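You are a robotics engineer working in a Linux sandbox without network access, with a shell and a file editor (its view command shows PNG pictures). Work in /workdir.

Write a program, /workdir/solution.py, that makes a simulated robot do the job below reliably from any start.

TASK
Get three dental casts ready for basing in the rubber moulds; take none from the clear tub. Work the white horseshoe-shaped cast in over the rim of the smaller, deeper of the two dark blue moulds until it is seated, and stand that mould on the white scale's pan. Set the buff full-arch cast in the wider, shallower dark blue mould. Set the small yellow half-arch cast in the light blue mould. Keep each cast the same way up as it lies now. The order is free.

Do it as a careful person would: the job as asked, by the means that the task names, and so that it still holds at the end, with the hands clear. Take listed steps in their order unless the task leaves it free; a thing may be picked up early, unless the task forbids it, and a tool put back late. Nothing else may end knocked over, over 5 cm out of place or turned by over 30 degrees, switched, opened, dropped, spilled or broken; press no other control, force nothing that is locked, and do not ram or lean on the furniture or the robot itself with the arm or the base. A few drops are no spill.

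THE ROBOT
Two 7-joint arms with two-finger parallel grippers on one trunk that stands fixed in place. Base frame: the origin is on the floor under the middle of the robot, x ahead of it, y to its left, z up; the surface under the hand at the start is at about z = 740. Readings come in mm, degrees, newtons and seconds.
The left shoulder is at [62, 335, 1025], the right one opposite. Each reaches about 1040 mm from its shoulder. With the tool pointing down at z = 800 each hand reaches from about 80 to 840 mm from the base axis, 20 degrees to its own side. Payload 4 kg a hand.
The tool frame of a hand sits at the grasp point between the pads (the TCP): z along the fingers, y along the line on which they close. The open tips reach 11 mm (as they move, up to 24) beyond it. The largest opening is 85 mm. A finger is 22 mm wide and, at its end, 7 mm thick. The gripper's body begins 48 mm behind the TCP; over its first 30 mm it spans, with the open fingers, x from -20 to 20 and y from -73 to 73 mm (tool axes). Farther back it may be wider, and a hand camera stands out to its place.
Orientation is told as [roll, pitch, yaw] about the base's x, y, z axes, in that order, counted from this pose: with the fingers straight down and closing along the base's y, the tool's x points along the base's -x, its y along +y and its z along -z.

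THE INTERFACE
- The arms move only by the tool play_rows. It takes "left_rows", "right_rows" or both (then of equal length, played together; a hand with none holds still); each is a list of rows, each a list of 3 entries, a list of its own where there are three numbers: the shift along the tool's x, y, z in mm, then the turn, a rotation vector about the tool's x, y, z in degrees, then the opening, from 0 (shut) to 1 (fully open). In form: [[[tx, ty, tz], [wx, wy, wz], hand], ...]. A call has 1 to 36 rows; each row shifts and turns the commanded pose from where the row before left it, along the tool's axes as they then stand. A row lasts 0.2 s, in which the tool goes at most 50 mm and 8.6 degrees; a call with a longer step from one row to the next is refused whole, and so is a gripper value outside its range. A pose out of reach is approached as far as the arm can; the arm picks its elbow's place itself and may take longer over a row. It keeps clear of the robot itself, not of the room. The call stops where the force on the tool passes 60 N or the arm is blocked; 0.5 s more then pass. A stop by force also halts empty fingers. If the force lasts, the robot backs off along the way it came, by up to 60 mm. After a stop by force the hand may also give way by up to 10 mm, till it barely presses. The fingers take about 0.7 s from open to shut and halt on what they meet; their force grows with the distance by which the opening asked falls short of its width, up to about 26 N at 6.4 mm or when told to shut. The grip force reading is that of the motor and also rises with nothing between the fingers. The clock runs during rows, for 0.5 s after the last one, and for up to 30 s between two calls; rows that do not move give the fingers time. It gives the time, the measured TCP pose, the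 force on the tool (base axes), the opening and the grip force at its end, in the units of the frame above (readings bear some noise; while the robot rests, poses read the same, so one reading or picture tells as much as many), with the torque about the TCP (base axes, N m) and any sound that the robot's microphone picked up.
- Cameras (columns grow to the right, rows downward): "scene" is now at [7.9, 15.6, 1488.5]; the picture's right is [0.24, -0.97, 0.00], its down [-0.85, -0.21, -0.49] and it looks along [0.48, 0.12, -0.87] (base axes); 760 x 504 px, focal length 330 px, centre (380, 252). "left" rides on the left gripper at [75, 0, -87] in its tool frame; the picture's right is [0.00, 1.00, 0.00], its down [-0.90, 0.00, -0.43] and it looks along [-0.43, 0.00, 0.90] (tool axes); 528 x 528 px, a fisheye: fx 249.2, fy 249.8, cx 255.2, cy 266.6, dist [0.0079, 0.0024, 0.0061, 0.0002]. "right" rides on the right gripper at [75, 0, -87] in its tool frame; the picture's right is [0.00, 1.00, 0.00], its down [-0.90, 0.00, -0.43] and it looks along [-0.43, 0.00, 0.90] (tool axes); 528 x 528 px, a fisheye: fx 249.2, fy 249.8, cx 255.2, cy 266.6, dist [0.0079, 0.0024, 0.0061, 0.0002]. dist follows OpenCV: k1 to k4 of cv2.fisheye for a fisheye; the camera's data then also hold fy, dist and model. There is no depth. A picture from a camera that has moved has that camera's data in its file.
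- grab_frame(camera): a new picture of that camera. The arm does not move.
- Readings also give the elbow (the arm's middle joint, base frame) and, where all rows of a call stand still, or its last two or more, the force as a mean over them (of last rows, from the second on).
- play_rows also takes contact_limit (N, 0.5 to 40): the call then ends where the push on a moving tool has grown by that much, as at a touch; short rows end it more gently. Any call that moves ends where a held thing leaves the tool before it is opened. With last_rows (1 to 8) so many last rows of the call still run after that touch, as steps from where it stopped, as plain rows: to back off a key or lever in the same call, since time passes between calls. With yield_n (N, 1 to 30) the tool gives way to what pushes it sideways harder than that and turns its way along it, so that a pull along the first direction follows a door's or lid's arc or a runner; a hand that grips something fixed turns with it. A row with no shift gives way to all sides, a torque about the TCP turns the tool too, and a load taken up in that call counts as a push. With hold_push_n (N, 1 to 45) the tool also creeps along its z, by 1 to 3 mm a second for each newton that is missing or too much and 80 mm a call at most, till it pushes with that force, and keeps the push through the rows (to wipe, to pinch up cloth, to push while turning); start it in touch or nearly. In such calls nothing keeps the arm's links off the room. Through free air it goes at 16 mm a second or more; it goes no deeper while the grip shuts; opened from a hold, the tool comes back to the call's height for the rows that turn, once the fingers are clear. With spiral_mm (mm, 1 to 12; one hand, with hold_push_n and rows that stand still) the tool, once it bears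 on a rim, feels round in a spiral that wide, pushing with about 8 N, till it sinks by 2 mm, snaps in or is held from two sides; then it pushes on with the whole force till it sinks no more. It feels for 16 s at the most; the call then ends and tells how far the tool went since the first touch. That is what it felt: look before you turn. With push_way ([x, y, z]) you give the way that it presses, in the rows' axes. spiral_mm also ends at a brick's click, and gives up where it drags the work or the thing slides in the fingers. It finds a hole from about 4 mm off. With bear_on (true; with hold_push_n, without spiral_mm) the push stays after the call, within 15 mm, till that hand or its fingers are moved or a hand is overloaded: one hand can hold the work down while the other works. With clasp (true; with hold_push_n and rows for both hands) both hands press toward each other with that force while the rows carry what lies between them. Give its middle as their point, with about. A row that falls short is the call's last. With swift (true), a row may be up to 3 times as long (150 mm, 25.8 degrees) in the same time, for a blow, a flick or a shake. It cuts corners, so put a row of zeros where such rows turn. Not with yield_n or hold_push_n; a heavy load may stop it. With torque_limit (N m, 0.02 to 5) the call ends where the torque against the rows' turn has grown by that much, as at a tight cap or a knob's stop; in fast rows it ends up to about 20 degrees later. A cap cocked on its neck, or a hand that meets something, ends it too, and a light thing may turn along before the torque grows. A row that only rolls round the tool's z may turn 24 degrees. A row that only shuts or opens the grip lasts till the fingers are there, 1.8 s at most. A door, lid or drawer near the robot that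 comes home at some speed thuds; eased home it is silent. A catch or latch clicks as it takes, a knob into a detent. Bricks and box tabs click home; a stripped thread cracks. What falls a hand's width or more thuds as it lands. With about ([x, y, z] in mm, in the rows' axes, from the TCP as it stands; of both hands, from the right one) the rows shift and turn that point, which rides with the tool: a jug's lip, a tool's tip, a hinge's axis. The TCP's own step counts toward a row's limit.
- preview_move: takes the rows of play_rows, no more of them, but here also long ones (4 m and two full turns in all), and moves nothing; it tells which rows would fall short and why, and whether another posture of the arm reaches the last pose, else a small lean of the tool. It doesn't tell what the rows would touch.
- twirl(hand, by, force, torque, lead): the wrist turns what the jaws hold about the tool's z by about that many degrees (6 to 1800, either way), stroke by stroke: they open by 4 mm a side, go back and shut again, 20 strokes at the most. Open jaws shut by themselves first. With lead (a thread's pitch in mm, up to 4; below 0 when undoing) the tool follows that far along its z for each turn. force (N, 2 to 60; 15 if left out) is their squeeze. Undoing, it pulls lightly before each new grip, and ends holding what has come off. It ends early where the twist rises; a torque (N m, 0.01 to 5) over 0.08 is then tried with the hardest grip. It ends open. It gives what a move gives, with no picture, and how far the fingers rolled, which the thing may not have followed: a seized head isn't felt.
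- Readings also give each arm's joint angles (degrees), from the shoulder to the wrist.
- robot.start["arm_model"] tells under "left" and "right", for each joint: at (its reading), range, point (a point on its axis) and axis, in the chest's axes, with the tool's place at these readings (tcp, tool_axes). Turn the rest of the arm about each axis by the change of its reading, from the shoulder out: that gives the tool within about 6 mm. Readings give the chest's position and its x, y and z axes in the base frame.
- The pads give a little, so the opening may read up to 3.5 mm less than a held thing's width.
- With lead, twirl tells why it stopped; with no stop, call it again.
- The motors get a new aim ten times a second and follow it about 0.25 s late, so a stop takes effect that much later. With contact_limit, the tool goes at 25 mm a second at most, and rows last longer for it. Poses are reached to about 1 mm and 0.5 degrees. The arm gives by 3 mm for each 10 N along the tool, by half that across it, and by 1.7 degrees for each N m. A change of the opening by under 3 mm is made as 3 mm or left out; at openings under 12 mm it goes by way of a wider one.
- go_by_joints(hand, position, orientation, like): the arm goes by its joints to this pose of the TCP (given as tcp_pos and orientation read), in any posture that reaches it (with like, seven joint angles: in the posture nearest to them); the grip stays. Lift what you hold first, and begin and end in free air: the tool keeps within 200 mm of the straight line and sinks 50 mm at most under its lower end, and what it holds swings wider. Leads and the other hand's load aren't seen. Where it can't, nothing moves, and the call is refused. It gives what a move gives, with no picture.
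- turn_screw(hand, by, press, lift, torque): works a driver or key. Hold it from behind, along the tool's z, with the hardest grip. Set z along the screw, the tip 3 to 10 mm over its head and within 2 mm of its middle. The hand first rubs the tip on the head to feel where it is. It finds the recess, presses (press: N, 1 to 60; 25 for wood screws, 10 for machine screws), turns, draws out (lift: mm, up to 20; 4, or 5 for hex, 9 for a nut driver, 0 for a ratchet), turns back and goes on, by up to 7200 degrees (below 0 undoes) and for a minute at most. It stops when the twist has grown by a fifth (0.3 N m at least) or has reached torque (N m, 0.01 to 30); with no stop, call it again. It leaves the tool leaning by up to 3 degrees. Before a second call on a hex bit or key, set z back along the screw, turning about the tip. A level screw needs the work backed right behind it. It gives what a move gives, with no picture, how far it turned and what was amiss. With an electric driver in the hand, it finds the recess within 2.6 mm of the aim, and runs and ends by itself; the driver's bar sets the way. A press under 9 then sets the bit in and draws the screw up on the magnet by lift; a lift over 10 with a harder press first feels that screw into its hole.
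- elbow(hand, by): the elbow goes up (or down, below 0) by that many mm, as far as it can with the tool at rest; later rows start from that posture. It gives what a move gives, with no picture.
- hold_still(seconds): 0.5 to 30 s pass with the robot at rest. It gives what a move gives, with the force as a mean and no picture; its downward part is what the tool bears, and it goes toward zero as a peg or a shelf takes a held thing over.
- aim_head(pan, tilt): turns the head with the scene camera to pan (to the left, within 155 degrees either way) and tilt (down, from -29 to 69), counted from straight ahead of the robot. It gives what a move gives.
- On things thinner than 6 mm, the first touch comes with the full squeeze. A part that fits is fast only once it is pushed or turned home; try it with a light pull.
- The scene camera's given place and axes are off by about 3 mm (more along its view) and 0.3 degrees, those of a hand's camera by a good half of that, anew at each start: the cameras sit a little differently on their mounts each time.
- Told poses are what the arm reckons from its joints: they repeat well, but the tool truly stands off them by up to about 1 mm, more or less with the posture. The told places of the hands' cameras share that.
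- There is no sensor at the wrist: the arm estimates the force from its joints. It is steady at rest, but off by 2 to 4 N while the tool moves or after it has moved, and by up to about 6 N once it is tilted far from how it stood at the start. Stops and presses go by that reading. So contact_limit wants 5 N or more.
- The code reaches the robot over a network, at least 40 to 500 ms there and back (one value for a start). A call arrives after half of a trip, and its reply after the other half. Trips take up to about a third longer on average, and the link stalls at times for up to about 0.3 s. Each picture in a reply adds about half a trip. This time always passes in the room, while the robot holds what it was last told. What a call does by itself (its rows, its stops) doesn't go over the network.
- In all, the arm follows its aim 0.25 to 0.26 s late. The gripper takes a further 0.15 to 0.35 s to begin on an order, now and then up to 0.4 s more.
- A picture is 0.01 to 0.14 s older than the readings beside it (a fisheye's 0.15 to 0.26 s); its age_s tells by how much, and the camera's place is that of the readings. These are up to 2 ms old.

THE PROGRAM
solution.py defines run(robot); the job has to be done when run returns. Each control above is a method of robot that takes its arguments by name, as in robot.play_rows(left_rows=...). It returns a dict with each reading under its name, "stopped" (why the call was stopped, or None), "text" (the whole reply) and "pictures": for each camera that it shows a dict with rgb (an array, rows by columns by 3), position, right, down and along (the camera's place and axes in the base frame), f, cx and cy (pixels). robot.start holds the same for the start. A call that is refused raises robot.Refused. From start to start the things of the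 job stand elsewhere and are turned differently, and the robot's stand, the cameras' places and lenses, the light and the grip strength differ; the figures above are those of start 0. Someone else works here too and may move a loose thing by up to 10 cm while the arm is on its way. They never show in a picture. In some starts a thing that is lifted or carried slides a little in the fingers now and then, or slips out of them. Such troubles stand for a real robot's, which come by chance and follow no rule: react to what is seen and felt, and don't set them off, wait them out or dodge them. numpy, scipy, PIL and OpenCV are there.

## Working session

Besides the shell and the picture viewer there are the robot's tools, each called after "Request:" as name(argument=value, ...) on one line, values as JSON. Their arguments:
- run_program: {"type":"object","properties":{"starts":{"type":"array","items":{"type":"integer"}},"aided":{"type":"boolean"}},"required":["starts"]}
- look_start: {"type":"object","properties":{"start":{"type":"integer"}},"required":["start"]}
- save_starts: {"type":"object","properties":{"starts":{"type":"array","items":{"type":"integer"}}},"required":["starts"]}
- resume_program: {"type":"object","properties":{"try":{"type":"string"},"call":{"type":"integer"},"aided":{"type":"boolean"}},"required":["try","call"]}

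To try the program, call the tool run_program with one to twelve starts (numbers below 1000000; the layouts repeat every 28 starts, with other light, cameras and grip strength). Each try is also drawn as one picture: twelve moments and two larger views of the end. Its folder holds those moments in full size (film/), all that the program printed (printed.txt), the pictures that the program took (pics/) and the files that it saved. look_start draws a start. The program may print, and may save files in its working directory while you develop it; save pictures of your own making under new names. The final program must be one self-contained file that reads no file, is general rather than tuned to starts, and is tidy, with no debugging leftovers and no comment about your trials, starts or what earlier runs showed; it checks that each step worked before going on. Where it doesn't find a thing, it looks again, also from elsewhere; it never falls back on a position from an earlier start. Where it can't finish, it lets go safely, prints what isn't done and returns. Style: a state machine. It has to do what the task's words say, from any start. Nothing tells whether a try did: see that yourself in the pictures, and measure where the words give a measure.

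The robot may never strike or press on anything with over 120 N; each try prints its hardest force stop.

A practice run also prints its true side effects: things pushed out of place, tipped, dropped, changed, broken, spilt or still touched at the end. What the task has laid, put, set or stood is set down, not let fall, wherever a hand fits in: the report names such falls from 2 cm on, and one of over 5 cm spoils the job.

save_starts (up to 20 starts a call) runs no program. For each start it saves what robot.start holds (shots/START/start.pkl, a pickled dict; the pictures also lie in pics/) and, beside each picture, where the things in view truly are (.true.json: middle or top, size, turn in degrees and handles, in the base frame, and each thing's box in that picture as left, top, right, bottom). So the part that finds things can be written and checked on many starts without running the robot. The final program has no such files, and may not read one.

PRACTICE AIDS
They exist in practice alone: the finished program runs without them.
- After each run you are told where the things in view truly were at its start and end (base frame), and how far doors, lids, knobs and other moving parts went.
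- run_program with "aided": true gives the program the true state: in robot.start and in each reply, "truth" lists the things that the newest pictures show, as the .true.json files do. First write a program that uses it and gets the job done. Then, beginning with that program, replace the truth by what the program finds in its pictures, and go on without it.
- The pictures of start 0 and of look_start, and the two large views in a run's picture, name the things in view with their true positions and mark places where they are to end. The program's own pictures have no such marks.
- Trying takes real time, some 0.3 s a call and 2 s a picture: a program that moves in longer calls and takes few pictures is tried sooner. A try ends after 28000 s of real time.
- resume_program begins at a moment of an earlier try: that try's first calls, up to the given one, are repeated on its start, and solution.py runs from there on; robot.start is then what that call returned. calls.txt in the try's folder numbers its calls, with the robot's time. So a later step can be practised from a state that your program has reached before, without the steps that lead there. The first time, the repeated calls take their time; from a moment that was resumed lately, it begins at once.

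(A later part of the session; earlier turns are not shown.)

Request:
run_program(starts=[392,393,394,396,397,400,401,402,403,405,406,409])

```text
start 392: the program ran to its end; ended at 225 s after 109 calls; force stops 0; side effects: none; picture: runs/054_start392/film.png
truly, at the start (base frame, mm): white lower cast middle [528.0, 259.0, 752.0], turned -88.0 degrees; medium base former middle [535.0, 157.0, 754.0], turned 111.0 degrees; kitchen scale pan top [558.0, -200.0, 758.0], turned -90.0 degrees; buff upper cast middle [623.0, 306.0, 754.0], turned -78.0 degrees; large base former middle [735.0, -21.0, 750.0], turned 105.0 degrees; numbered yellow part cast middle [418.0, 309.0, 751.0], turned -46.0 degrees; small base former middle [372.0, 29.0, 756.0], turned 99.0 degrees; blue impression tray middle [601.0, 471.0, 782.0], turned 139.0 degrees; yellow cast scrap middle [591.0, 494.0, 784.0], turned -157.0 degrees; yellow cast scrap middle [578.0, 445.0, 774.0], turned -121.0 degrees; white cast scrap middle [542.0, 456.0, 767.0], turned -66.0 degrees; yellow cast scrap middle [595.0, 424.0, 778.0], turned -130.0 degrees; yellow cast scrap middle [572.0, 494.0, 772.0], turned -146.0 degrees; buff cast scrap middle [574.0, 467.0, 765.0], turned -144.0 degrees; clear tub middle [604.0, 465.0, 774.0], turned -148.0 degrees; yellow upper cast middle [585.0, 433.0, 757.0], turned 33.0 degrees
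truly, at the end (base frame, mm): white lower cast middle [560.0, -201.0, 773.0], turned 117.0 degrees; medium base former middle [562.0, -199.0, 772.0], turned 116.0 degrees; kitchen scale pan top [558.0, -200.0, 758.0], turned -90.0 degrees; buff upper cast middle [735.0, -26.0, 758.0], turned -86.0 degrees; large base former middle [735.0, -21.0, 750.0], turned 105.0 degrees; numbered yellow part cast middle [375.0, 25.0, 755.0], turned 173.0 degrees; small base former middle [372.0, 29.0, 756.0], turned 99.0 degrees; hollow printed model middle [406.0, 393.0, 754.0], turned -90.0 degrees; printed arch model middle [438.0, 512.0, 751.0], turned -90.0 degrees; white cast scrap middle [542.0, 456.0, 767.0], turned -66.0 degrees; collet ring middle [438.0, 644.0, 753.0], turned to 0.0 degrees (shut 0.0, open 60.0); handpiece middle [434.0, 648.0, 753.0], turned 53.0 degrees; yellow cast scrap middle [572.0, 494.0, 772.0], turned -146.0 degrees; yellow cast scrap middle [578.0, 445.0, 774.0], turned -121.0 degrees; yellow cast scrap middle [591.0, 494.0, 784.0], turned -157.0 degrees; blue impression tray middle [601.0, 471.0, 782.0], turned 139.0 degrees
truly, parts that move: collet ring turns from 0 (shut) to 60 (open) degrees: 0 at the start, 0 to 0 on the way, 0 at the end; kitchen scale tare button slides from 0 (shut) to 2 (open) mm: -0 at the start, -0 to -0 on the way, -0 at the end
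Done: the three casts are in their moulds, and the deep mould stands on the scale.

start 393: the program ran to its end; ended at 325 s after 187 calls; force stops 0; side effects: none; picture: runs/054_start393/film.png
truly, at the start (base frame, mm): white lower cast middle [775.0, 327.0, 752.0], turned -1.0 degrees; medium base former middle [643.0, 156.0, 754.0], turned -92.0 degrees; kitchen scale pan top [658.0, -200.0, 758.0], turned -90.0 degrees; buff upper cast middle [527.0, 286.0, 754.0], turned 151.0 degrees; large base former middle [707.0, 24.0, 750.0], turned -103.0 degrees; numbered yellow part cast middle [492.0, 79.0, 751.0], turned -46.0 degrees; small base former middle [559.0, -14.0, 756.0], turned 179.0 degrees; kitchen scale middle [640.0, -200.0, 749.0], turned -90.0 degrees; kitchen scale tare button middle [554.0, -255.0, 759.0], slid to -0.0 (shut 0.0, open 2.0); hollow printed model middle [506.0, 393.0, 754.0], turned -90.0 degrees; white cast scrap middle [642.0, 456.0, 767.0], turned -66.0 degrees; yellow cast scrap middle [695.0, 424.0, 778.0], turned -130.0 degrees; yellow cast scrap middle [678.0, 445.0, 774.0], turned -121.0 degrees; printed arch model middle [538.0, 512.0, 751.0], turned -90.0 degrees; blue impression tray middle [701.0, 471.0, 782.0], turned 139.0 degrees; yellow upper cast middle [685.0, 433.0, 757.0], turned 33.0 degrees
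truly, at the end (base frame, mm): white lower cast middle [658.0, -200.0, 773.0], turned -62.0 degrees; medium base former middle [655.0, -201.0, 772.0], turned -62.0 degrees; kitchen scale pan top [658.0, -200.0, 758.0], turned -90.0 degrees; buff upper cast middle [712.0, 23.0, 758.0], turned 85.0 degrees; large base former middle [707.0, 24.0, 750.0], turned -103.0 degrees; numbered yellow part cast middle [567.0, -12.0, 755.0], turned -105.0 degrees; small base former middle [560.0, -14.0, 756.0], turned 179.0 degrees; hollow printed model middle [506.0, 393.0, 754.0], turned -90.0 degrees; printed arch model middle [538.0, 512.0, 751.0], turned -90.0 degrees; handpiece middle [534.0, 648.0, 753.0], turned 53.0 degrees; collet ring middle [538.0, 644.0, 753.0], turned to 0.0 degrees (shut 0.0, open 60.0); white cast scrap middle [642.0, 456.0, 767.0], turned -66.0 degrees; kitchen scale tare button middle [554.0, -255.0, 759.0], slid to -0.0 (shut 0.0, open 2.0); yellow cast scrap middle [672.0, 494.0, 772.0], turned -146.0 degrees; premolar denture tooth middle [573.0, 683.0, 743.0], turned -40.0 degrees; pink wax rod middle [578.0, 678.0, 742.0], turned -141.0 degrees
truly, parts that move: kitchen scale tare button slides from 0 (shut) to 2 (open) mm: -0 at the start, -0 to -0 on the way, -0 at the end; collet ring turns from 0 (shut) to 60 (open) degrees: 0 at the start, 0 to 0 on the way, 0 at the end
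Setback: the white cast meets something before its seat
Done: the three casts are in their moulds, and the deep mould stands on the scale.

start 394: the program ran to its end; ended at 214 s after 110 calls; force stops 0; side effects: none; picture: runs/054_start394/film.png
truly, at the start (base frame, mm): white lower cast middle [457.0, 288.0, 752.0], turned 8.0 degrees; medium base former middle [589.0, 180.0, 754.0], turned -97.0 degrees; kitchen scale pan top [558.0, -150.0, 758.0], turned -90.0 degrees; buff upper cast middle [716.0, 255.0, 754.0], turned 154.0 degrees; large base former middle [541.0, 68.0, 750.0], turned -178.0 degrees; numbered yellow part cast middle [346.0, 244.0, 751.0], turned 175.0 degrees; small base former middle [355.0, 57.0, 756.0], turned 30.0 degrees; kitchen scale middle [540.0, -150.0, 749.0], turned -90.0 degrees; kitchen scale tare button middle [454.0, -205.0, 759.0], slid to -0.0 (shut 0.0, open 2.0); yellow cast scrap middle [595.0, 474.0, 778.0], turned -130.0 degrees; yellow cast scrap middle [577.0, 496.0, 774.0], turned -121.0 degrees; white cast scrap middle [542.0, 506.0, 767.0], turned -66.0 degrees; blue impression tray middle [601.0, 522.0, 782.0], turned 139.0 degrees; hollow printed model middle [406.0, 443.0, 754.0], turned -90.0 degrees; yellow upper cast middle [585.0, 483.0, 757.0], turned 33.0 degrees; buff cast scrap middle [573.0, 517.0, 765.0], turned -144.0 degrees
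truly, at the end (base frame, mm): white lower cast middle [559.0, -146.0, 773.0], turned 29.0 degrees; medium base former middle [561.0, -149.0, 772.0], turned 28.0 degrees; kitchen scale pan top [558.0, -150.0, 758.0], turned -90.0 degrees; buff upper cast middle [543.0, 68.0, 758.0], turned 12.0 degrees; large base former middle [541.0, 68.0, 750.0], turned -178.0 degrees; numbered yellow part cast middle [347.0, 55.0, 755.0], turned 92.0 degrees; small base former middle [354.0, 57.0, 756.0], turned 29.0 degrees; hollow printed model middle [406.0, 443.0, 754.0], turned -90.0 degrees; printed arch model middle [438.0, 562.0, 751.0], turned -90.0 degrees; white cast scrap middle [542.0, 506.0, 767.0], turned -66.0 degrees; yellow cast scrap middle [577.0, 496.0, 774.0], turned -121.0 degrees; yellow cast scrap middle [572.0, 544.0, 772.0], turned -146.0 degrees; blue impression tray middle [601.0, 522.0, 782.0], turned 139.0 degrees; yellow cast scrap middle [595.0, 474.0, 778.0], turned -130.0 degrees; yellow cast scrap middle [591.0, 545.0, 784.0], turned -157.0 degrees; collet ring middle [438.0, 694.0, 753.0], turned to 0.0 degrees (shut 0.0, open 60.0)
truly, parts that move: kitchen scale tare button slides from 0 (shut) to 2 (open) mm: -0 at the start, -0 to -0 on the way, -0 at the end; collet ring turns from 0 (shut) to 60 (open) degrees: 0 at the start, 0 to 0 on the way, 0 at the end
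Done: the three casts are in their moulds, and the deep mould stands on the scale.

start 396: the program ran to its end; ended at 407 s after 177 calls; force stops 0; side effects: none; picture: runs/054_start396/film.png
truly, at the start (base frame, mm): white lower cast middle [572.0, 240.0, 752.0], turned -69.0 degrees; medium base former middle [636.0, 120.0, 754.0], turned 64.0 degrees; kitchen scale pan top [608.0, -200.0, 758.0], turned -90.0 degrees; buff upper cast middle [763.0, 292.0, 754.0], turned -80.0 degrees; large base former middle [578.0, -37.0, 750.0], turned 14.0 degrees; numbered yellow part cast middle [407.0, 124.0, 751.0], turned 49.0 degrees; small base former middle [378.0, -133.0, 756.0], turned 97.0 degrees; kitchen scale tare button middle [504.0, -255.0, 759.0], slid to -0.0 (shut 0.0, open 2.0); hollow printed model middle [456.0, 393.0, 754.0], turned -90.0 degrees; kitchen scale middle [590.0, -200.0, 749.0], turned -90.0 degrees; yellow cast scrap middle [645.0, 424.0, 778.0], turned -130.0 degrees; white cast scrap middle [592.0, 456.0, 767.0], turned -66.0 degrees; yellow cast scrap middle [627.0, 446.0, 774.0], turned -121.0 degrees; blue impression tray middle [651.0, 472.0, 782.0], turned 139.0 degrees; yellow upper cast middle [635.0, 433.0, 757.0], turned 33.0 degrees; buff cast scrap middle [623.0, 467.0, 765.0], turned -144.0 degrees
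truly, at the end (base frame, mm): white lower cast middle [605.0, -200.0, 773.0], turned 138.0 degrees; medium base former middle [607.0, -199.0, 772.0], turned 137.0 degrees; kitchen scale pan top [608.0, -200.0, 758.0], turned -90.0 degrees; buff upper cast middle [577.0, -39.0, 758.0], turned -178.0 degrees; large base former middle [578.0, -37.0, 750.0], turned 14.0 degrees; numbered yellow part cast middle [383.0, -140.0, 755.0], turned 163.0 degrees; small base former middle [378.0, -133.0, 756.0], turned 97.0 degrees; hollow printed model middle [456.0, 393.0, 754.0], turned -90.0 degrees; printed arch model middle [488.0, 512.0, 751.0], turned -90.0 degrees; collet ring middle [488.0, 644.0, 753.0], turned to 0.0 degrees (shut 0.0, open 60.0); handpiece middle [484.0, 648.0, 753.0], turned 53.0 degrees; white cast scrap middle [592.0, 456.0, 767.0], turned -66.0 degrees; kitchen scale tare button middle [504.0, -255.0, 759.0], slid to -0.0 (shut 0.0, open 2.0); yellow cast scrap middle [622.0, 494.0, 772.0], turned -146.0 degrees; yellow cast scrap middle [627.0, 446.0, 774.0], turned -121.0 degrees; yellow cast scrap middle [641.0, 495.0, 784.0], turned -157.0 degrees
truly, parts that move: kitchen scale tare button slides from 0 (shut) to 2 (open) mm: -0 at the start, -0 to -0 on the way, -0 at the end; collet ring turns from 0 (shut) to 60 (open) degrees: 0 at the start, 0 to 0 on the way, 0 at the end
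Setback: the left arm was stopped: stopped in row 9 (left hand): the held thing left the tool; the commanded pose is now the measured one
Setback: the left arm was stopped: stopped in row 5 (left hand): the held thing left the tool; the commanded pose is now the measured one
Done: the three casts are in their moulds, and the deep mould stands on the scale.

start 397: the program ran to its end; ended at 235 s after 110 calls; force stops 0; side effects: none; picture: runs/054_start397/film.png
truly, at the start (base frame, mm): white lower cast middle [616.0, 159.0, 752.0], turned -16.0 degrees; medium base former middle [460.0, 233.0, 754.0], turned -9.0 degrees; kitchen scale pan top [608.0, -200.0, 758.0], turned -90.0 degrees; buff upper cast middle [760.0, 268.0, 754.0], turned 26.0 degrees; large base former middle [793.0, -91.0, 750.0], turned 71.0 degrees; numbered yellow part cast middle [413.0, 83.0, 751.0], turned -61.0 degrees; small base former middle [397.0, -73.0, 756.0], turned 3.0 degrees; hollow printed model middle [456.0, 393.0, 754.0], turned -90.0 degrees; yellow cast scrap middle [645.0, 424.0, 778.0], turned -130.0 degrees; white cast scrap middle [592.0, 456.0, 767.0], turned -66.0 degrees; yellow cast scrap middle [628.0, 445.0, 774.0], turned -121.0 degrees; blue impression tray middle [651.0, 471.0, 782.0], turned 139.0 degrees; buff cast scrap middle [624.0, 467.0, 765.0], turned -144.0 degrees; yellow upper cast middle [635.0, 433.0, 757.0], turned 33.0 degrees; yellow cast scrap middle [641.0, 494.0, 784.0], turned -157.0 degrees; yellow cast scrap middle [622.0, 494.0, 772.0], turned -146.0 degrees
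truly, at the end (base frame, mm): white lower cast middle [608.0, -199.0, 773.0], turned 124.0 degrees; medium base former middle [610.0, -197.0, 772.0], turned 124.0 degrees; kitchen scale pan top [608.0, -200.0, 758.0], turned -90.0 degrees; buff upper cast middle [789.0, -87.0, 758.0], turned -78.0 degrees; large base former middle [793.0, -91.0, 750.0], turned 71.0 degrees; numbered yellow part cast middle [393.0, -77.0, 755.0], turned 74.0 degrees; small base former middle [397.0, -73.0, 756.0], turned 3.0 degrees; hollow printed model middle [456.0, 393.0, 754.0], turned -90.0 degrees; printed arch model middle [488.0, 512.0, 751.0], turned -90.0 degrees; collet ring middle [488.0, 644.0, 753.0], turned to 0.0 degrees (shut 0.0, open 60.0); handpiece middle [484.0, 648.0, 753.0], turned 53.0 degrees; white cast scrap middle [592.0, 456.0, 767.0], turned -66.0 degrees; kitchen scale tare button middle [504.0, -255.0, 759.0], slid to -0.0 (shut 0.0, open 2.0); yellow cast scrap middle [622.0, 494.0, 772.0], turned -146.0 degrees; yellow cast scrap middle [628.0, 445.0, 774.0], turned -121.0 degrees; yellow cast scrap middle [641.0, 494.0, 784.0], turned -157.0 degrees
truly, parts that move: collet ring turns from 0 (shut) to 60 (open) degrees: 0 at the start, 0 to 0 on the way, 0 at the end; kitchen scale tare button slides from 0 (shut) to 2 (open) mm: -0 at the start, -0 to -0 on the way, -0 at the end
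Done: the three casts are in their moulds, and the deep mould stands on the scale.

start 400: the program ran to its end; ended at 301 s after 136 calls; force stops 0; side effects: none; picture: runs/054_start400/film.png
truly, at the start (base frame, mm): white lower cast middle [543.0, 257.0, 752.0], turned -104.0 degrees; medium base former middle [640.0, 139.0, 754.0], turned -17.0 degrees; kitchen scale pan top [658.0, -200.0, 758.0], turned -90.0 degrees; buff upper cast middle [797.0, 295.0, 754.0], turned -142.0 degrees; large base former middle [811.0, -26.0, 750.0], turned -112.0 degrees; numbered yellow part cast middle [449.0, 40.0, 751.0], turned -71.0 degrees; small base former middle [628.0, 13.0, 756.0], turned 120.0 degrees; kitchen scale tare button middle [554.0, -255.0, 759.0], slid to -0.0 (shut 0.0, open 2.0); kitchen scale middle [640.0, -200.0, 749.0], turned -90.0 degrees; hollow printed model middle [506.0, 393.0, 754.0], turned -90.0 degrees; white cast scrap middle [642.0, 456.0, 767.0], turned -66.0 degrees; yellow cast scrap middle [695.0, 424.0, 778.0], turned -130.0 degrees; yellow cast scrap middle [678.0, 445.0, 774.0], turned -121.0 degrees; printed arch model middle [538.0, 512.0, 751.0], turned -90.0 degrees; blue impression tray middle [701.0, 471.0, 782.0], turned 139.0 degrees; yellow upper cast middle [685.0, 433.0, 757.0], turned 33.0 degrees
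truly, at the end (base frame, mm): white lower cast middle [656.0, -204.0, 773.0], turned 104.0 degrees; medium base former middle [658.0, -204.0, 772.0], turned 105.0 degrees; kitchen scale pan top [658.0, -200.0, 758.0], turned -90.0 degrees; buff upper cast middle [812.0, -30.0, 758.0], turned 119.0 degrees; large base former middle [811.0, -26.0, 750.0], turned -112.0 degrees; numbered yellow part cast middle [634.0, 10.0, 755.0], turned -167.0 degrees; small base former middle [628.0, 13.0, 756.0], turned 120.0 degrees; hollow printed model middle [506.0, 393.0, 754.0], turned -90.0 degrees; printed arch model middle [538.0, 512.0, 751.0], turned -90.0 degrees; handpiece middle [534.0, 648.0, 753.0], turned 53.0 degrees; collet ring middle [538.0, 644.0, 753.0], turned to 0.0 degrees (shut 0.0, open 60.0); fine bur middle [470.0, 715.0, 750.0], turned 54.0 degrees; white cast scrap middle [642.0, 456.0, 767.0], turned -66.0 degrees; kitchen scale tare button middle [554.0, -255.0, 759.0], slid to -0.0 (shut 0.0, open 2.0); yellow cast scrap middle [672.0, 494.0, 772.0], turned -146.0 degrees; premolar denture tooth middle [573.0, 683.0, 743.0], turned -40.0 degrees
truly, parts that move: kitchen scale tare button slides from 0 (shut) to 2 (open) mm: -0 at the start, -0 to -0 on the way, -0 at the end; collet ring turns from 0 (shut) to 60 (open) degrees: 0 at the start, 0 to 0 on the way, 0 at the end
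Setback: the left arm was stopped: stopped in row 5 (left hand): the held thing left the tool; the commanded pose is now the measured one
Done: the three casts are in their moulds, and the deep mould stands on the scale.

start 401: the program ran to its end; ended at 223 s after 109 calls; force stops 0; side effects: none; picture: runs/054_start401/film.png
truly, at the start (base frame, mm): white lower cast middle [418.0, 274.0, 752.0], turned 64.0 degrees; medium base former middle [571.0, 134.0, 754.0], turned 175.0 degrees; kitchen scale pan top [558.0, -200.0, 758.0], turned -90.0 degrees; buff upper cast middle [792.0, 404.0, 754.0], turned -87.0 degrees; large base former middle [701.0, -29.0, 750.0], turned 56.0 degrees; numbered yellow part cast middle [522.0, 247.0, 751.0], turned 20.0 degrees; small base former middle [365.0, 25.0, 756.0], turned 160.0 degrees; yellow cast scrap middle [595.0, 424.0, 778.0], turned -130.0 degrees; yellow cast scrap middle [577.0, 446.0, 774.0], turned -121.0 degrees; blue impression tray middle [601.0, 472.0, 782.0], turned 139.0 degrees; white cast scrap middle [542.0, 456.0, 767.0], turned -66.0 degrees; kitchen scale middle [540.0, -200.0, 749.0], turned -90.0 degrees; yellow upper cast middle [585.0, 433.0, 757.0], turned 33.0 degrees; buff cast scrap middle [573.0, 467.0, 765.0], turned -144.0 degrees; yellow cast scrap middle [591.0, 495.0, 784.0], turned -157.0 degrees; clear tub middle [603.0, 466.0, 774.0], turned -147.0 degrees
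truly, at the end (base frame, mm): white lower cast middle [560.0, -196.0, 773.0], turned -62.0 degrees; medium base former middle [558.0, -197.0, 772.0], turned -62.0 degrees; kitchen scale pan top [558.0, -200.0, 758.0], turned -90.0 degrees; buff upper cast middle [697.0, -25.0, 758.0], turned -116.0 degrees; large base former middle [701.0, -29.0, 750.0], turned 56.0 degrees; numbered yellow part cast middle [370.0, 25.0, 755.0], turned -126.0 degrees; small base former middle [365.0, 25.0, 756.0], turned 160.0 degrees; hollow printed model middle [406.0, 393.0, 754.0], turned -90.0 degrees; printed arch model middle [438.0, 512.0, 751.0], turned -90.0 degrees; white cast scrap middle [542.0, 456.0, 767.0], turned -66.0 degrees; collet ring middle [438.0, 644.0, 753.0], turned to 0.0 degrees (shut 0.0, open 60.0); handpiece middle [434.0, 648.0, 753.0], turned 53.0 degrees; yellow cast scrap middle [572.0, 494.0, 772.0], turned -146.0 degrees; yellow cast scrap middle [577.0, 446.0, 774.0], turned -121.0 degrees; yellow cast scrap middle [591.0, 495.0, 784.0], turned -157.0 degrees; blue impression tray middle [601.0, 472.0, 782.0], turned 139.0 degrees
truly, parts that move: collet ring turns from 0 (shut) to 60 (open) degrees: 0 at the start, 0 to 0 on the way, 0 at the end; kitchen scale tare button slides from 0 (shut) to 2 (open) mm: -0 at the start, -0 to -0 on the way, -0 at the end
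Done: the three casts are in their moulds, and the deep mould stands on the scale.

start 402: the program ran to its end; ended at 293 s after 153 calls; force stops 0; side effects: none; picture: runs/054_start402/film.png
truly, at the start (base frame, mm): white lower cast middle [564.0, 365.0, 752.0], turned 3.0 degrees; medium base former middle [467.0, 209.0, 754.0], turned -1.0 degrees; kitchen scale pan top [608.0, -150.0, 758.0], turned -90.0 degrees; buff upper cast middle [797.0, 350.0, 754.0], turned -37.0 degrees; large base former middle [865.0, -23.0, 750.0], turned 170.0 degrees; numbered yellow part cast middle [375.0, 310.0, 751.0], turned -81.0 degrees; small base former middle [455.0, 67.0, 756.0], turned -104.0 degrees; hollow printed model middle [456.0, 443.0, 754.0], turned -90.0 degrees; white cast scrap middle [592.0, 506.0, 767.0], turned -66.0 degrees; yellow cast scrap middle [645.0, 474.0, 778.0], turned -130.0 degrees; kitchen scale middle [590.0, -150.0, 749.0], turned -90.0 degrees; yellow cast scrap middle [627.0, 496.0, 774.0], turned -121.0 degrees; kitchen scale tare button middle [504.0, -205.0, 759.0], slid to -0.0 (shut 0.0, open 2.0); blue impression tray middle [651.0, 522.0, 782.0], turned 139.0 degrees; yellow upper cast middle [635.0, 483.0, 757.0], turned 33.0 degrees; buff cast scrap middle [623.0, 517.0, 765.0], turned -144.0 degrees
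truly, at the end (base frame, mm): white lower cast middle [610.0, -150.0, 773.0], turned 30.0 degrees; medium base former middle [611.0, -152.0, 772.0], turned 29.0 degrees; kitchen scale pan top [608.0, -150.0, 758.0], turned -90.0 degrees; buff upper cast middle [867.0, -24.0, 758.0], turned -102.0 degrees; large base former middle [865.0, -23.0, 750.0], turned 170.0 degrees; numbered yellow part cast middle [455.0, 74.0, 755.0], turned -30.0 degrees; small base former middle [455.0, 67.0, 756.0], turned -104.0 degrees; hollow printed model middle [456.0, 443.0, 754.0], turned -90.0 degrees; printed arch model middle [488.0, 562.0, 751.0], turned -90.0 degrees; white cast scrap middle [592.0, 506.0, 767.0], turned -66.0 degrees; collet ring middle [488.0, 694.0, 753.0], turned to 0.0 degrees (shut 0.0, open 60.0); handpiece middle [484.0, 698.0, 753.0], turned 53.0 degrees; yellow cast scrap middle [627.0, 496.0, 774.0], turned -121.0 degrees; yellow cast scrap middle [622.0, 544.0, 772.0], turned -146.0 degrees; buff cast scrap middle [623.0, 517.0, 765.0], turned -144.0 degrees; blue impression tray middle [651.0, 522.0, 782.0], turned 139.0 degrees
truly, parts that move: kitchen scale tare button slides from 0 (shut) to 2 (open) mm: -0 at the start, -0 to -0 on the way, -0 at the end; collet ring turns from 0 (shut) to 60 (open) degrees: 0 at the start, 0 to 0 on the way, 0 at the end
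Setback: the left arm was stopped: stopped in row 1 (left hand): the held thing left the tool; the commanded pose is now the measured one
Done: the three casts are in their moulds, and the deep mould stands on the scale.

start 403: the program ran to its end; ended at 197 s after 108 calls; force stops 0; side effects: none; picture: runs/054_start403/film.png
truly, at the start (base frame, mm): white lower cast middle [476.0, 329.0, 752.0], turned -86.0 degrees; medium base former middle [626.0, 219.0, 754.0], turned 132.0 degrees; kitchen scale pan top [608.0, -150.0, 758.0], turned -90.0 degrees; buff upper cast middle [738.0, 322.0, 754.0], turned 132.0 degrees; large base former middle [773.0, -18.0, 750.0], turned -107.0 degrees; numbered yellow part cast middle [397.0, 283.0, 751.0], turned -167.0 degrees; small base former middle [518.0, 63.0, 756.0], turned -29.0 degrees; hollow printed model middle [456.0, 443.0, 754.0], turned -90.0 degrees; yellow cast scrap middle [645.0, 474.0, 778.0], turned -130.0 degrees; white cast scrap middle [592.0, 506.0, 767.0], turned -66.0 degrees; yellow cast scrap middle [628.0, 495.0, 774.0], turned -121.0 degrees; blue impression tray middle [651.0, 521.0, 782.0], turned 139.0 degrees; yellow upper cast middle [635.0, 483.0, 757.0], turned 33.0 degrees; buff cast scrap middle [624.0, 517.0, 765.0], turned -144.0 degrees; clear tub middle [654.0, 515.0, 774.0], turned -148.0 degrees; yellow cast scrap middle [641.0, 544.0, 784.0], turned -157.0 degrees
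truly, at the end (base frame, mm): white lower cast middle [605.0, -152.0, 773.0], turned 104.0 degrees; medium base former middle [607.0, -152.0, 772.0], turned 105.0 degrees; kitchen scale pan top [608.0, -150.0, 758.0], turned -90.0 degrees; buff upper cast middle [777.0, -19.0, 758.0], turned 81.0 degrees; large base former middle [773.0, -18.0, 750.0], turned -107.0 degrees; numbered yellow part cast middle [510.0, 68.0, 755.0], turned 36.0 degrees; small base former middle [518.0, 64.0, 756.0], turned -30.0 degrees; hollow printed model middle [456.0, 443.0, 754.0], turned -90.0 degrees; printed arch model middle [488.0, 562.0, 751.0], turned -90.0 degrees; white cast scrap middle [592.0, 506.0, 767.0], turned -66.0 degrees; collet ring middle [488.0, 694.0, 753.0], turned to 0.0 degrees (shut 0.0, open 60.0); handpiece middle [484.0, 698.0, 753.0], turned 53.0 degrees; yellow cast scrap middle [628.0, 495.0, 774.0], turned -121.0 degrees; yellow cast scrap middle [622.0, 544.0, 772.0], turned -146.0 degrees; blue impression tray middle [651.0, 521.0, 782.0], turned 139.0 degrees; yellow cast scrap middle [641.0, 544.0, 784.0], turned -157.0 degrees
truly, parts that move: collet ring turns from 0 (shut) to 60 (open) degrees: 0 at the start, 0 to 0 on the way, 0 at the end; kitchen scale tare button slides from 0 (shut) to 2 (open) mm: -0 at the start, -0 to -0 on the way, -0 at the end
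Done: the three casts are in their moulds, and the deep mould stands on the scale.

start 405: the program ran to its end; ended at 280 s after 137 calls; force stops 0; side effects: none; picture: runs/054_start405/film.png
truly, at the start (base frame, mm): white lower cast middle [452.0, 88.0, 752.0], turned 156.0 degrees; medium base former middle [576.0, 99.0, 754.0], turned 154.0 degrees; kitchen scale pan top [558.0, -200.0, 758.0], turned -90.0 degrees; buff upper cast middle [841.0, 88.0, 754.0], turned -97.0 degrees; large base former middle [801.0, -11.0, 750.0], turned 9.0 degrees; numbered yellow part cast middle [363.0, 323.0, 751.0], turned 29.0 degrees; small base former middle [626.0, -39.0, 756.0], turned -95.0 degrees; yellow cast scrap middle [595.0, 424.0, 778.0], turned -130.0 degrees; yellow cast scrap middle [577.0, 446.0, 774.0], turned -121.0 degrees; blue impression tray middle [601.0, 472.0, 782.0], turned 139.0 degrees; white cast scrap middle [542.0, 456.0, 767.0], turned -66.0 degrees; kitchen scale middle [540.0, -200.0, 749.0], turned -90.0 degrees; yellow upper cast middle [585.0, 433.0, 757.0], turned 33.0 degrees; buff cast scrap middle [573.0, 467.0, 765.0], turned -144.0 degrees; yellow cast scrap middle [591.0, 495.0, 784.0], turned -157.0 degrees; clear tub middle [603.0, 466.0, 774.0], turned -147.0 degrees
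truly, at the end (base frame, mm): white lower cast middle [556.0, -200.0, 773.0], turned 121.0 degrees; medium base former middle [559.0, -199.0, 772.0], turned 120.0 degrees; kitchen scale pan top [558.0, -200.0, 758.0], turned -90.0 degrees; buff upper cast middle [800.0, -5.0, 758.0], turned -161.0 degrees; large base former middle [801.0, -11.0, 750.0], turned 9.0 degrees; numbered yellow part cast middle [625.0, -30.0, 755.0], turned -28.0 degrees; small base former middle [626.0, -39.0, 756.0], turned -96.0 degrees; hollow printed model middle [406.0, 393.0, 754.0], turned -90.0 degrees; printed arch model middle [438.0, 512.0, 751.0], turned -90.0 degrees; white cast scrap middle [542.0, 456.0, 767.0], turned -66.0 degrees; collet ring middle [438.0, 644.0, 753.0], turned to 0.0 degrees (shut 0.0, open 60.0); handpiece middle [434.0, 648.0, 753.0], turned 53.0 degrees; yellow cast scrap middle [572.0, 494.0, 772.0], turned -146.0 degrees; yellow cast scrap middle [577.0, 446.0, 774.0], turned -121.0 degrees; yellow cast scrap middle [591.0, 495.0, 784.0], turned -157.0 degrees; buff cast scrap middle [573.0, 467.0, 765.0], turned -144.0 degrees
truly, parts that move: collet ring turns from 0 (shut) to 60 (open) degrees: 0 at the start, 0 to 0 on the way, 0 at the end; kitchen scale tare button slides from 0 (shut) to 2 (open) mm: -0 at the start, -0 to -0 on the way, -0 at the end
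Setback: the left arm was stopped: stopped in row 8 (left hand): the held thing left the tool; the commanded pose is now the measured one
Done: the three casts are in their moulds, and the deep mould stands on the scale.

start 406: the program ran to its end; ended at 232 s after 109 calls; force stops 0; side effects: none; picture: runs/054_start406/film.png
truly, at the start (base frame, mm): white lower cast middle [683.0, 204.0, 752.0], turned 47.0 degrees; medium base former middle [508.0, 250.0, 754.0], turned -16.0 degrees; kitchen scale pan top [658.0, -200.0, 758.0], turned -90.0 degrees; buff upper cast middle [833.0, 216.0, 754.0], turned -140.0 degrees; large base former middle [643.0, 26.0, 750.0], turned -135.0 degrees; numbered yellow part cast middle [529.0, 151.0, 751.0], turned -48.0 degrees; small base former middle [485.0, -4.0, 756.0], turned -66.0 degrees; hollow printed model middle [506.0, 393.0, 754.0], turned -90.0 degrees; white cast scrap middle [642.0, 456.0, 767.0], turned -66.0 degrees; yellow cast scrap middle [678.0, 445.0, 774.0], turned -121.0 degrees; yellow cast scrap middle [695.0, 424.0, 778.0], turned -130.0 degrees; blue impression tray middle [701.0, 471.0, 782.0], turned 139.0 degrees; printed arch model middle [538.0, 512.0, 751.0], turned -90.0 degrees; buff cast scrap middle [674.0, 467.0, 765.0], turned -144.0 degrees; yellow cast scrap middle [691.0, 494.0, 784.0], turned -157.0 degrees; yellow cast scrap middle [672.0, 494.0, 772.0], turned -146.0 degrees
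truly, at the end (base frame, mm): white lower cast middle [658.0, -196.0, 773.0], turned 92.0 degrees; medium base former middle [660.0, -196.0, 772.0], turned 93.0 degrees; kitchen scale pan top [658.0, -200.0, 758.0], turned -90.0 degrees; buff upper cast middle [647.0, 23.0, 758.0], turned -65.0 degrees; large base former middle [643.0, 26.0, 750.0], turned -135.0 degrees; numbered yellow part cast middle [481.0, -1.0, 755.0], turned 4.0 degrees; small base former middle [485.0, -4.0, 756.0], turned -66.0 degrees; hollow printed model middle [506.0, 393.0, 754.0], turned -90.0 degrees; printed arch model middle [538.0, 512.0, 751.0], turned -90.0 degrees; handpiece middle [534.0, 648.0, 753.0], turned 53.0 degrees; collet ring middle [538.0, 644.0, 753.0], turned to 0.0 degrees (shut 0.0, open 60.0); white cast scrap middle [642.0, 456.0, 767.0], turned -66.0 degrees; kitchen scale tare button middle [554.0, -255.0, 759.0], slid to -0.0 (shut 0.0, open 2.0); yellow cast scrap middle [672.0, 494.0, 772.0], turned -146.0 degrees; pink wax rod middle [578.0, 678.0, 742.0], turned -141.0 degrees; yellow cast scrap middle [678.0, 445.0, 774.0], turned -121.0 degrees
truly, parts that move: collet ring turns from 0 (shut) to 60 (open) degrees: 0 at the start, 0 to 0 on the way, 0 at the end; kitchen scale tare button slides from 0 (shut) to 2 (open) mm: -0 at the start, -0 to -0 on the way, -0 at the end
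Done: the three casts are in their moulds, and the deep mould stands on the scale.

start 409: the program ran to its end; ended at 219 s after 109 calls; force stops 0; side effects: none; picture: runs/054_start409/film.png
truly, at the start (base frame, mm): white lower cast middle [490.0, 195.0, 752.0], turned 147.0 degrees; medium base former middle [637.0, 135.0, 754.0], turned 174.0 degrees; kitchen scale pan top [608.0, -200.0, 758.0], turned -90.0 degrees; buff upper cast middle [760.0, 290.0, 754.0], turned -55.0 degrees; large base former middle [796.0, -65.0, 750.0], turned -112.0 degrees; numbered yellow part cast middle [461.0, 333.0, 751.0], turned -111.0 degrees; small base former middle [602.0, -33.0, 756.0], turned 29.0 degrees; kitchen scale middle [590.0, -200.0, 749.0], turned -90.0 degrees; kitchen scale tare button middle [504.0, -255.0, 759.0], slid to -0.0 (shut 0.0, open 2.0); hollow printed model middle [456.0, 393.0, 754.0], turned -90.0 degrees; white cast scrap middle [592.0, 456.0, 767.0], turned -66.0 degrees; yellow cast scrap middle [645.0, 424.0, 778.0], turned -130.0 degrees; yellow cast scrap middle [628.0, 445.0, 774.0], turned -121.0 degrees; blue impression tray middle [651.0, 471.0, 782.0], turned 139.0 degrees; printed arch model middle [488.0, 512.0, 751.0], turned -90.0 degrees; yellow upper cast middle [635.0, 433.0, 757.0], turned 33.0 degrees
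truly, at the end (base frame, mm): white lower cast middle [614.0, -200.0, 773.0], turned -74.0 degrees; medium base former middle [611.0, -201.0, 772.0], turned -75.0 degrees; kitchen scale pan top [608.0, -200.0, 758.0], turned -90.0 degrees; buff upper cast middle [802.0, -63.0, 758.0], turned -114.0 degrees; large base former middle [796.0, -65.0, 750.0], turned -112.0 degrees; numbered yellow part cast middle [598.0, -34.0, 755.0], turned 100.0 degrees; small base former middle [602.0, -33.0, 756.0], turned 29.0 degrees; hollow printed model middle [456.0, 393.0, 754.0], turned -90.0 degrees; printed arch model middle [488.0, 512.0, 751.0], turned -90.0 degrees; collet ring middle [488.0, 644.0, 753.0], turned to 0.0 degrees (shut 0.0, open 60.0); handpiece middle [484.0, 648.0, 753.0], turned 53.0 degrees; white cast scrap middle [592.0, 456.0, 767.0], turned -66.0 degrees; kitchen scale tare button middle [504.0, -255.0, 759.0], slid to -0.0 (shut 0.0, open 2.0); yellow cast scrap middle [622.0, 494.0, 772.0], turned -146.0 degrees; yellow cast scrap middle [628.0, 445.0, 774.0], turned -121.0 degrees; yellow cast scrap middle [641.0, 494.0, 784.0], turned -157.0 degrees
truly, parts that move: kitchen scale tare button slides from 0 (shut) to 2 (open) mm: -0 at the start, -0 to -0 on the way, -0 at the end; collet ring turns from 0 (shut) to 60 (open) degrees: 0 at the start, 0 to 0 on the way, 0 at the end
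Done: the three casts are in their moulds, and the deep mould stands on the scale.
```

View /workdir/runs/054_start393/film.png

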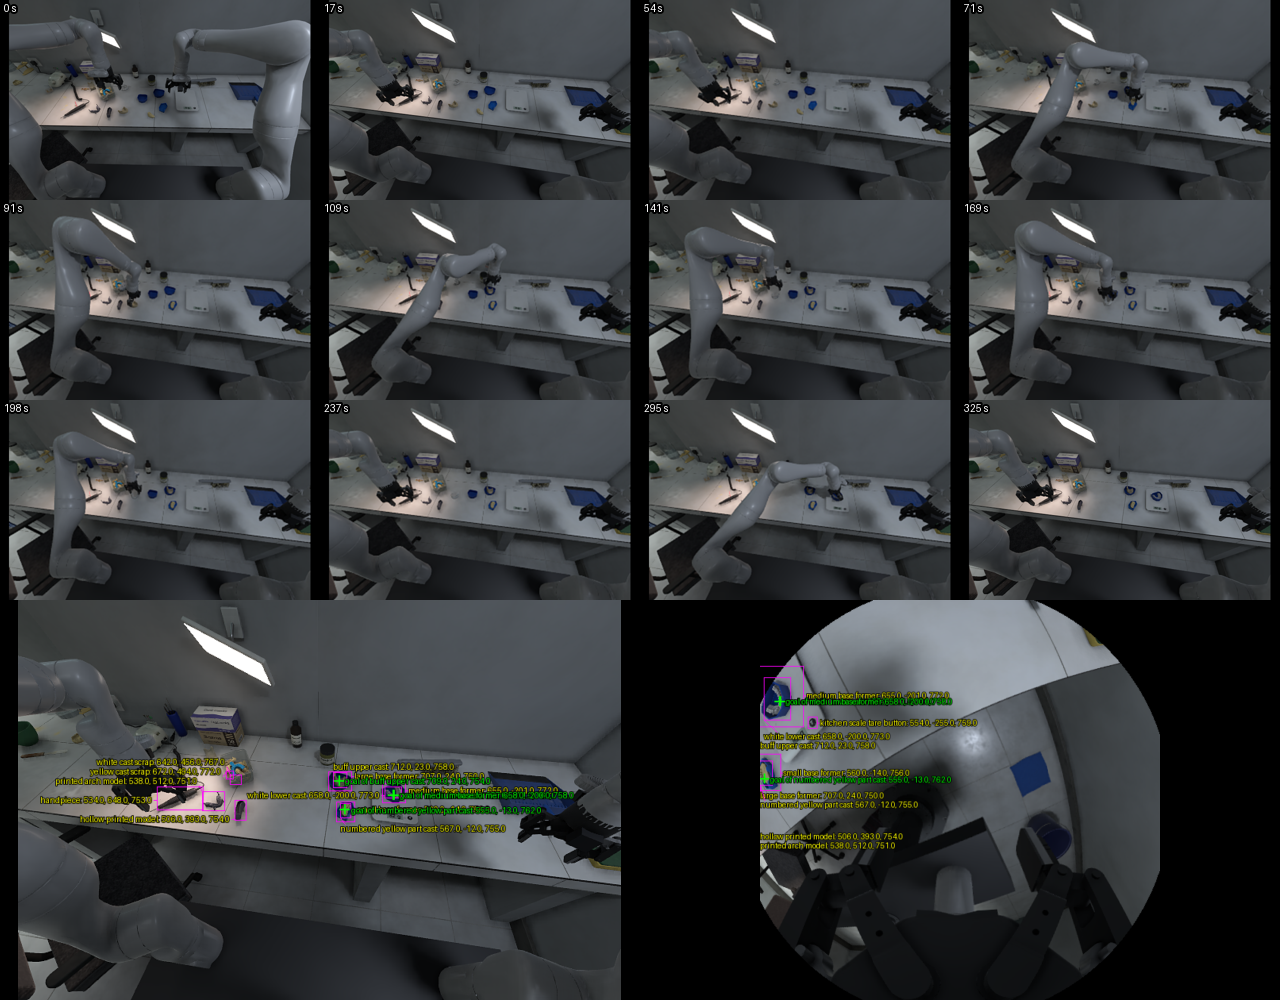

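```bash
cd /workdir && cat runs/054_start393/printed.txt | head -30; cut -c1-170 runs/054_start393/calls.txt | sed -n 1,125p
```

```text
Setback: the white cast meets something before its seat
Done: the three casts are in their moulds, and the deep mould stands on the scale.
1 7.7 s go_by_joints
2 15.8 s go_by_joints
3 17.0 s aim_head
4 17.1 s grab_frame
5 17.2 s grab_frame
6 19.4 s play_rows
7 19.5 s grab_frame
8 21.6 s play_rows
9 21.7 s grab_frame
10 24.1 s play_rows
11 24.2 s grab_frame
12 27.9 s play_rows
13 30.9 s play_rows
14 31.0 s grab_frame
15 33.4 s play_rows
16 33.5 s grab_frame
17 37.0 s play_rows
18 53.7 s play_rows
19 57.5 s play_rows
20 57.6 s grab_frame
21 59.4 s play_rows
22 61.4 s play_rows
23 62.9 s play_rows
24 63.0 s grab_frame
25 65.1 s play_rows
26 68.4 s play_rows
27 68.5 s grab_frame
28 71.2 s play_rows
29 71.3 s grab_frame
30 72.7 s play_rows
31 74.7 s play_rows
32 76.0 s play_rows
33 77.8 s play_rows
34 77.9 s grab_frame
35 79.9 s play_rows
36 84.3 s play_rows
37 84.5 s grab_frame
38 86.5 s play_rows
39 88.2 s play_rows
40 88.2 s grab_frame
41 90.7 s play_rows
42 92.5 s play_rows
43 94.6 s play_rows
44 94.7 s grab_frame
45 96.3 s play_rows
46 100.0 s play_rows
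47 100.1 s grab_frame
48 102.4 s play_rows
49 102.5 s grab_frame
50 104.0 s play_rows
51 105.5 s play_rows
52 107.0 s play_rows
53 108.7 s play_rows
54 108.8 s grab_frame
55 112.8 s play_rows
56 116.0 s play_rows
57 116.1 s grab_frame
58 117.8 s play_rows
59 119.8 s play_rows
60 121.6 s play_rows
61 121.7 s grab_frame
62 123.6 s play_rows
63 127.6 s play_rows
64 127.7 s grab_frame
65 129.6 s play_rows
66 131.5 s play_rows
67 132.9 s play_rows
68 134.6 s play_rows
69 134.7 s grab_frame
70 136.7 s play_rows
71 140.7 s play_rows
72 140.8 s grab_frame
73 142.4 s play_rows
74 143.8 s play_rows
75 145.9 s play_rows
76 146.0 s grab_frame
77 147.7 s play_rows
78 150.2 s play_rows
79 150.3 s grab_frame
80 152.6 s play_rows
81 152.7 s grab_frame
82 154.1 s play_rows
83 156.4 s play_rows
84 157.8 s play_rows
85 159.9 s play_rows
86 159.9 s grab_frame
87 162.4 s play_rows
88 162.5 s grab_frame
89 164.0 s play_rows
90 165.9 s play_rows
91 167.1 s play_rows
92 169.2 s play_rows
93 169.3 s grab_frame
94 171.8 s play_rows
95 171.9 s grab_frame
96 174.3 s play_rows
97 174.4 s grab_frame
98 176.8 s play_rows
99 176.9 s grab_frame
100 178.5 s play_rows
101 180.3 s play_rows
102 181.5 s play_rows
103 183.6 s play_rows
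104 183.7 s grab_frame
105 186.3 s play_rows
106 186.4 s grab_frame
107 187.9 s play_rows
108 189.7 s play_rows
109 190.8 s play_rows
110 192.4 s play_rows
111 194.9 s play_rows
112 198.3 s play_rows
113 199.7 s play_rows
114 201.5 s play_rows
115 204.9 s play_rows
116 206.0 s aim_head
117 206.1 s grab_frame
118 206.3 s grab_frame
119 208.7 s play_rows
120 208.8 s grab_frame
121 211.0 s play_rows
122 211.1 s grab_frame
123 213.5 s play_rows
124 213.6 s grab_frame
125 217.3 s play_rows
```

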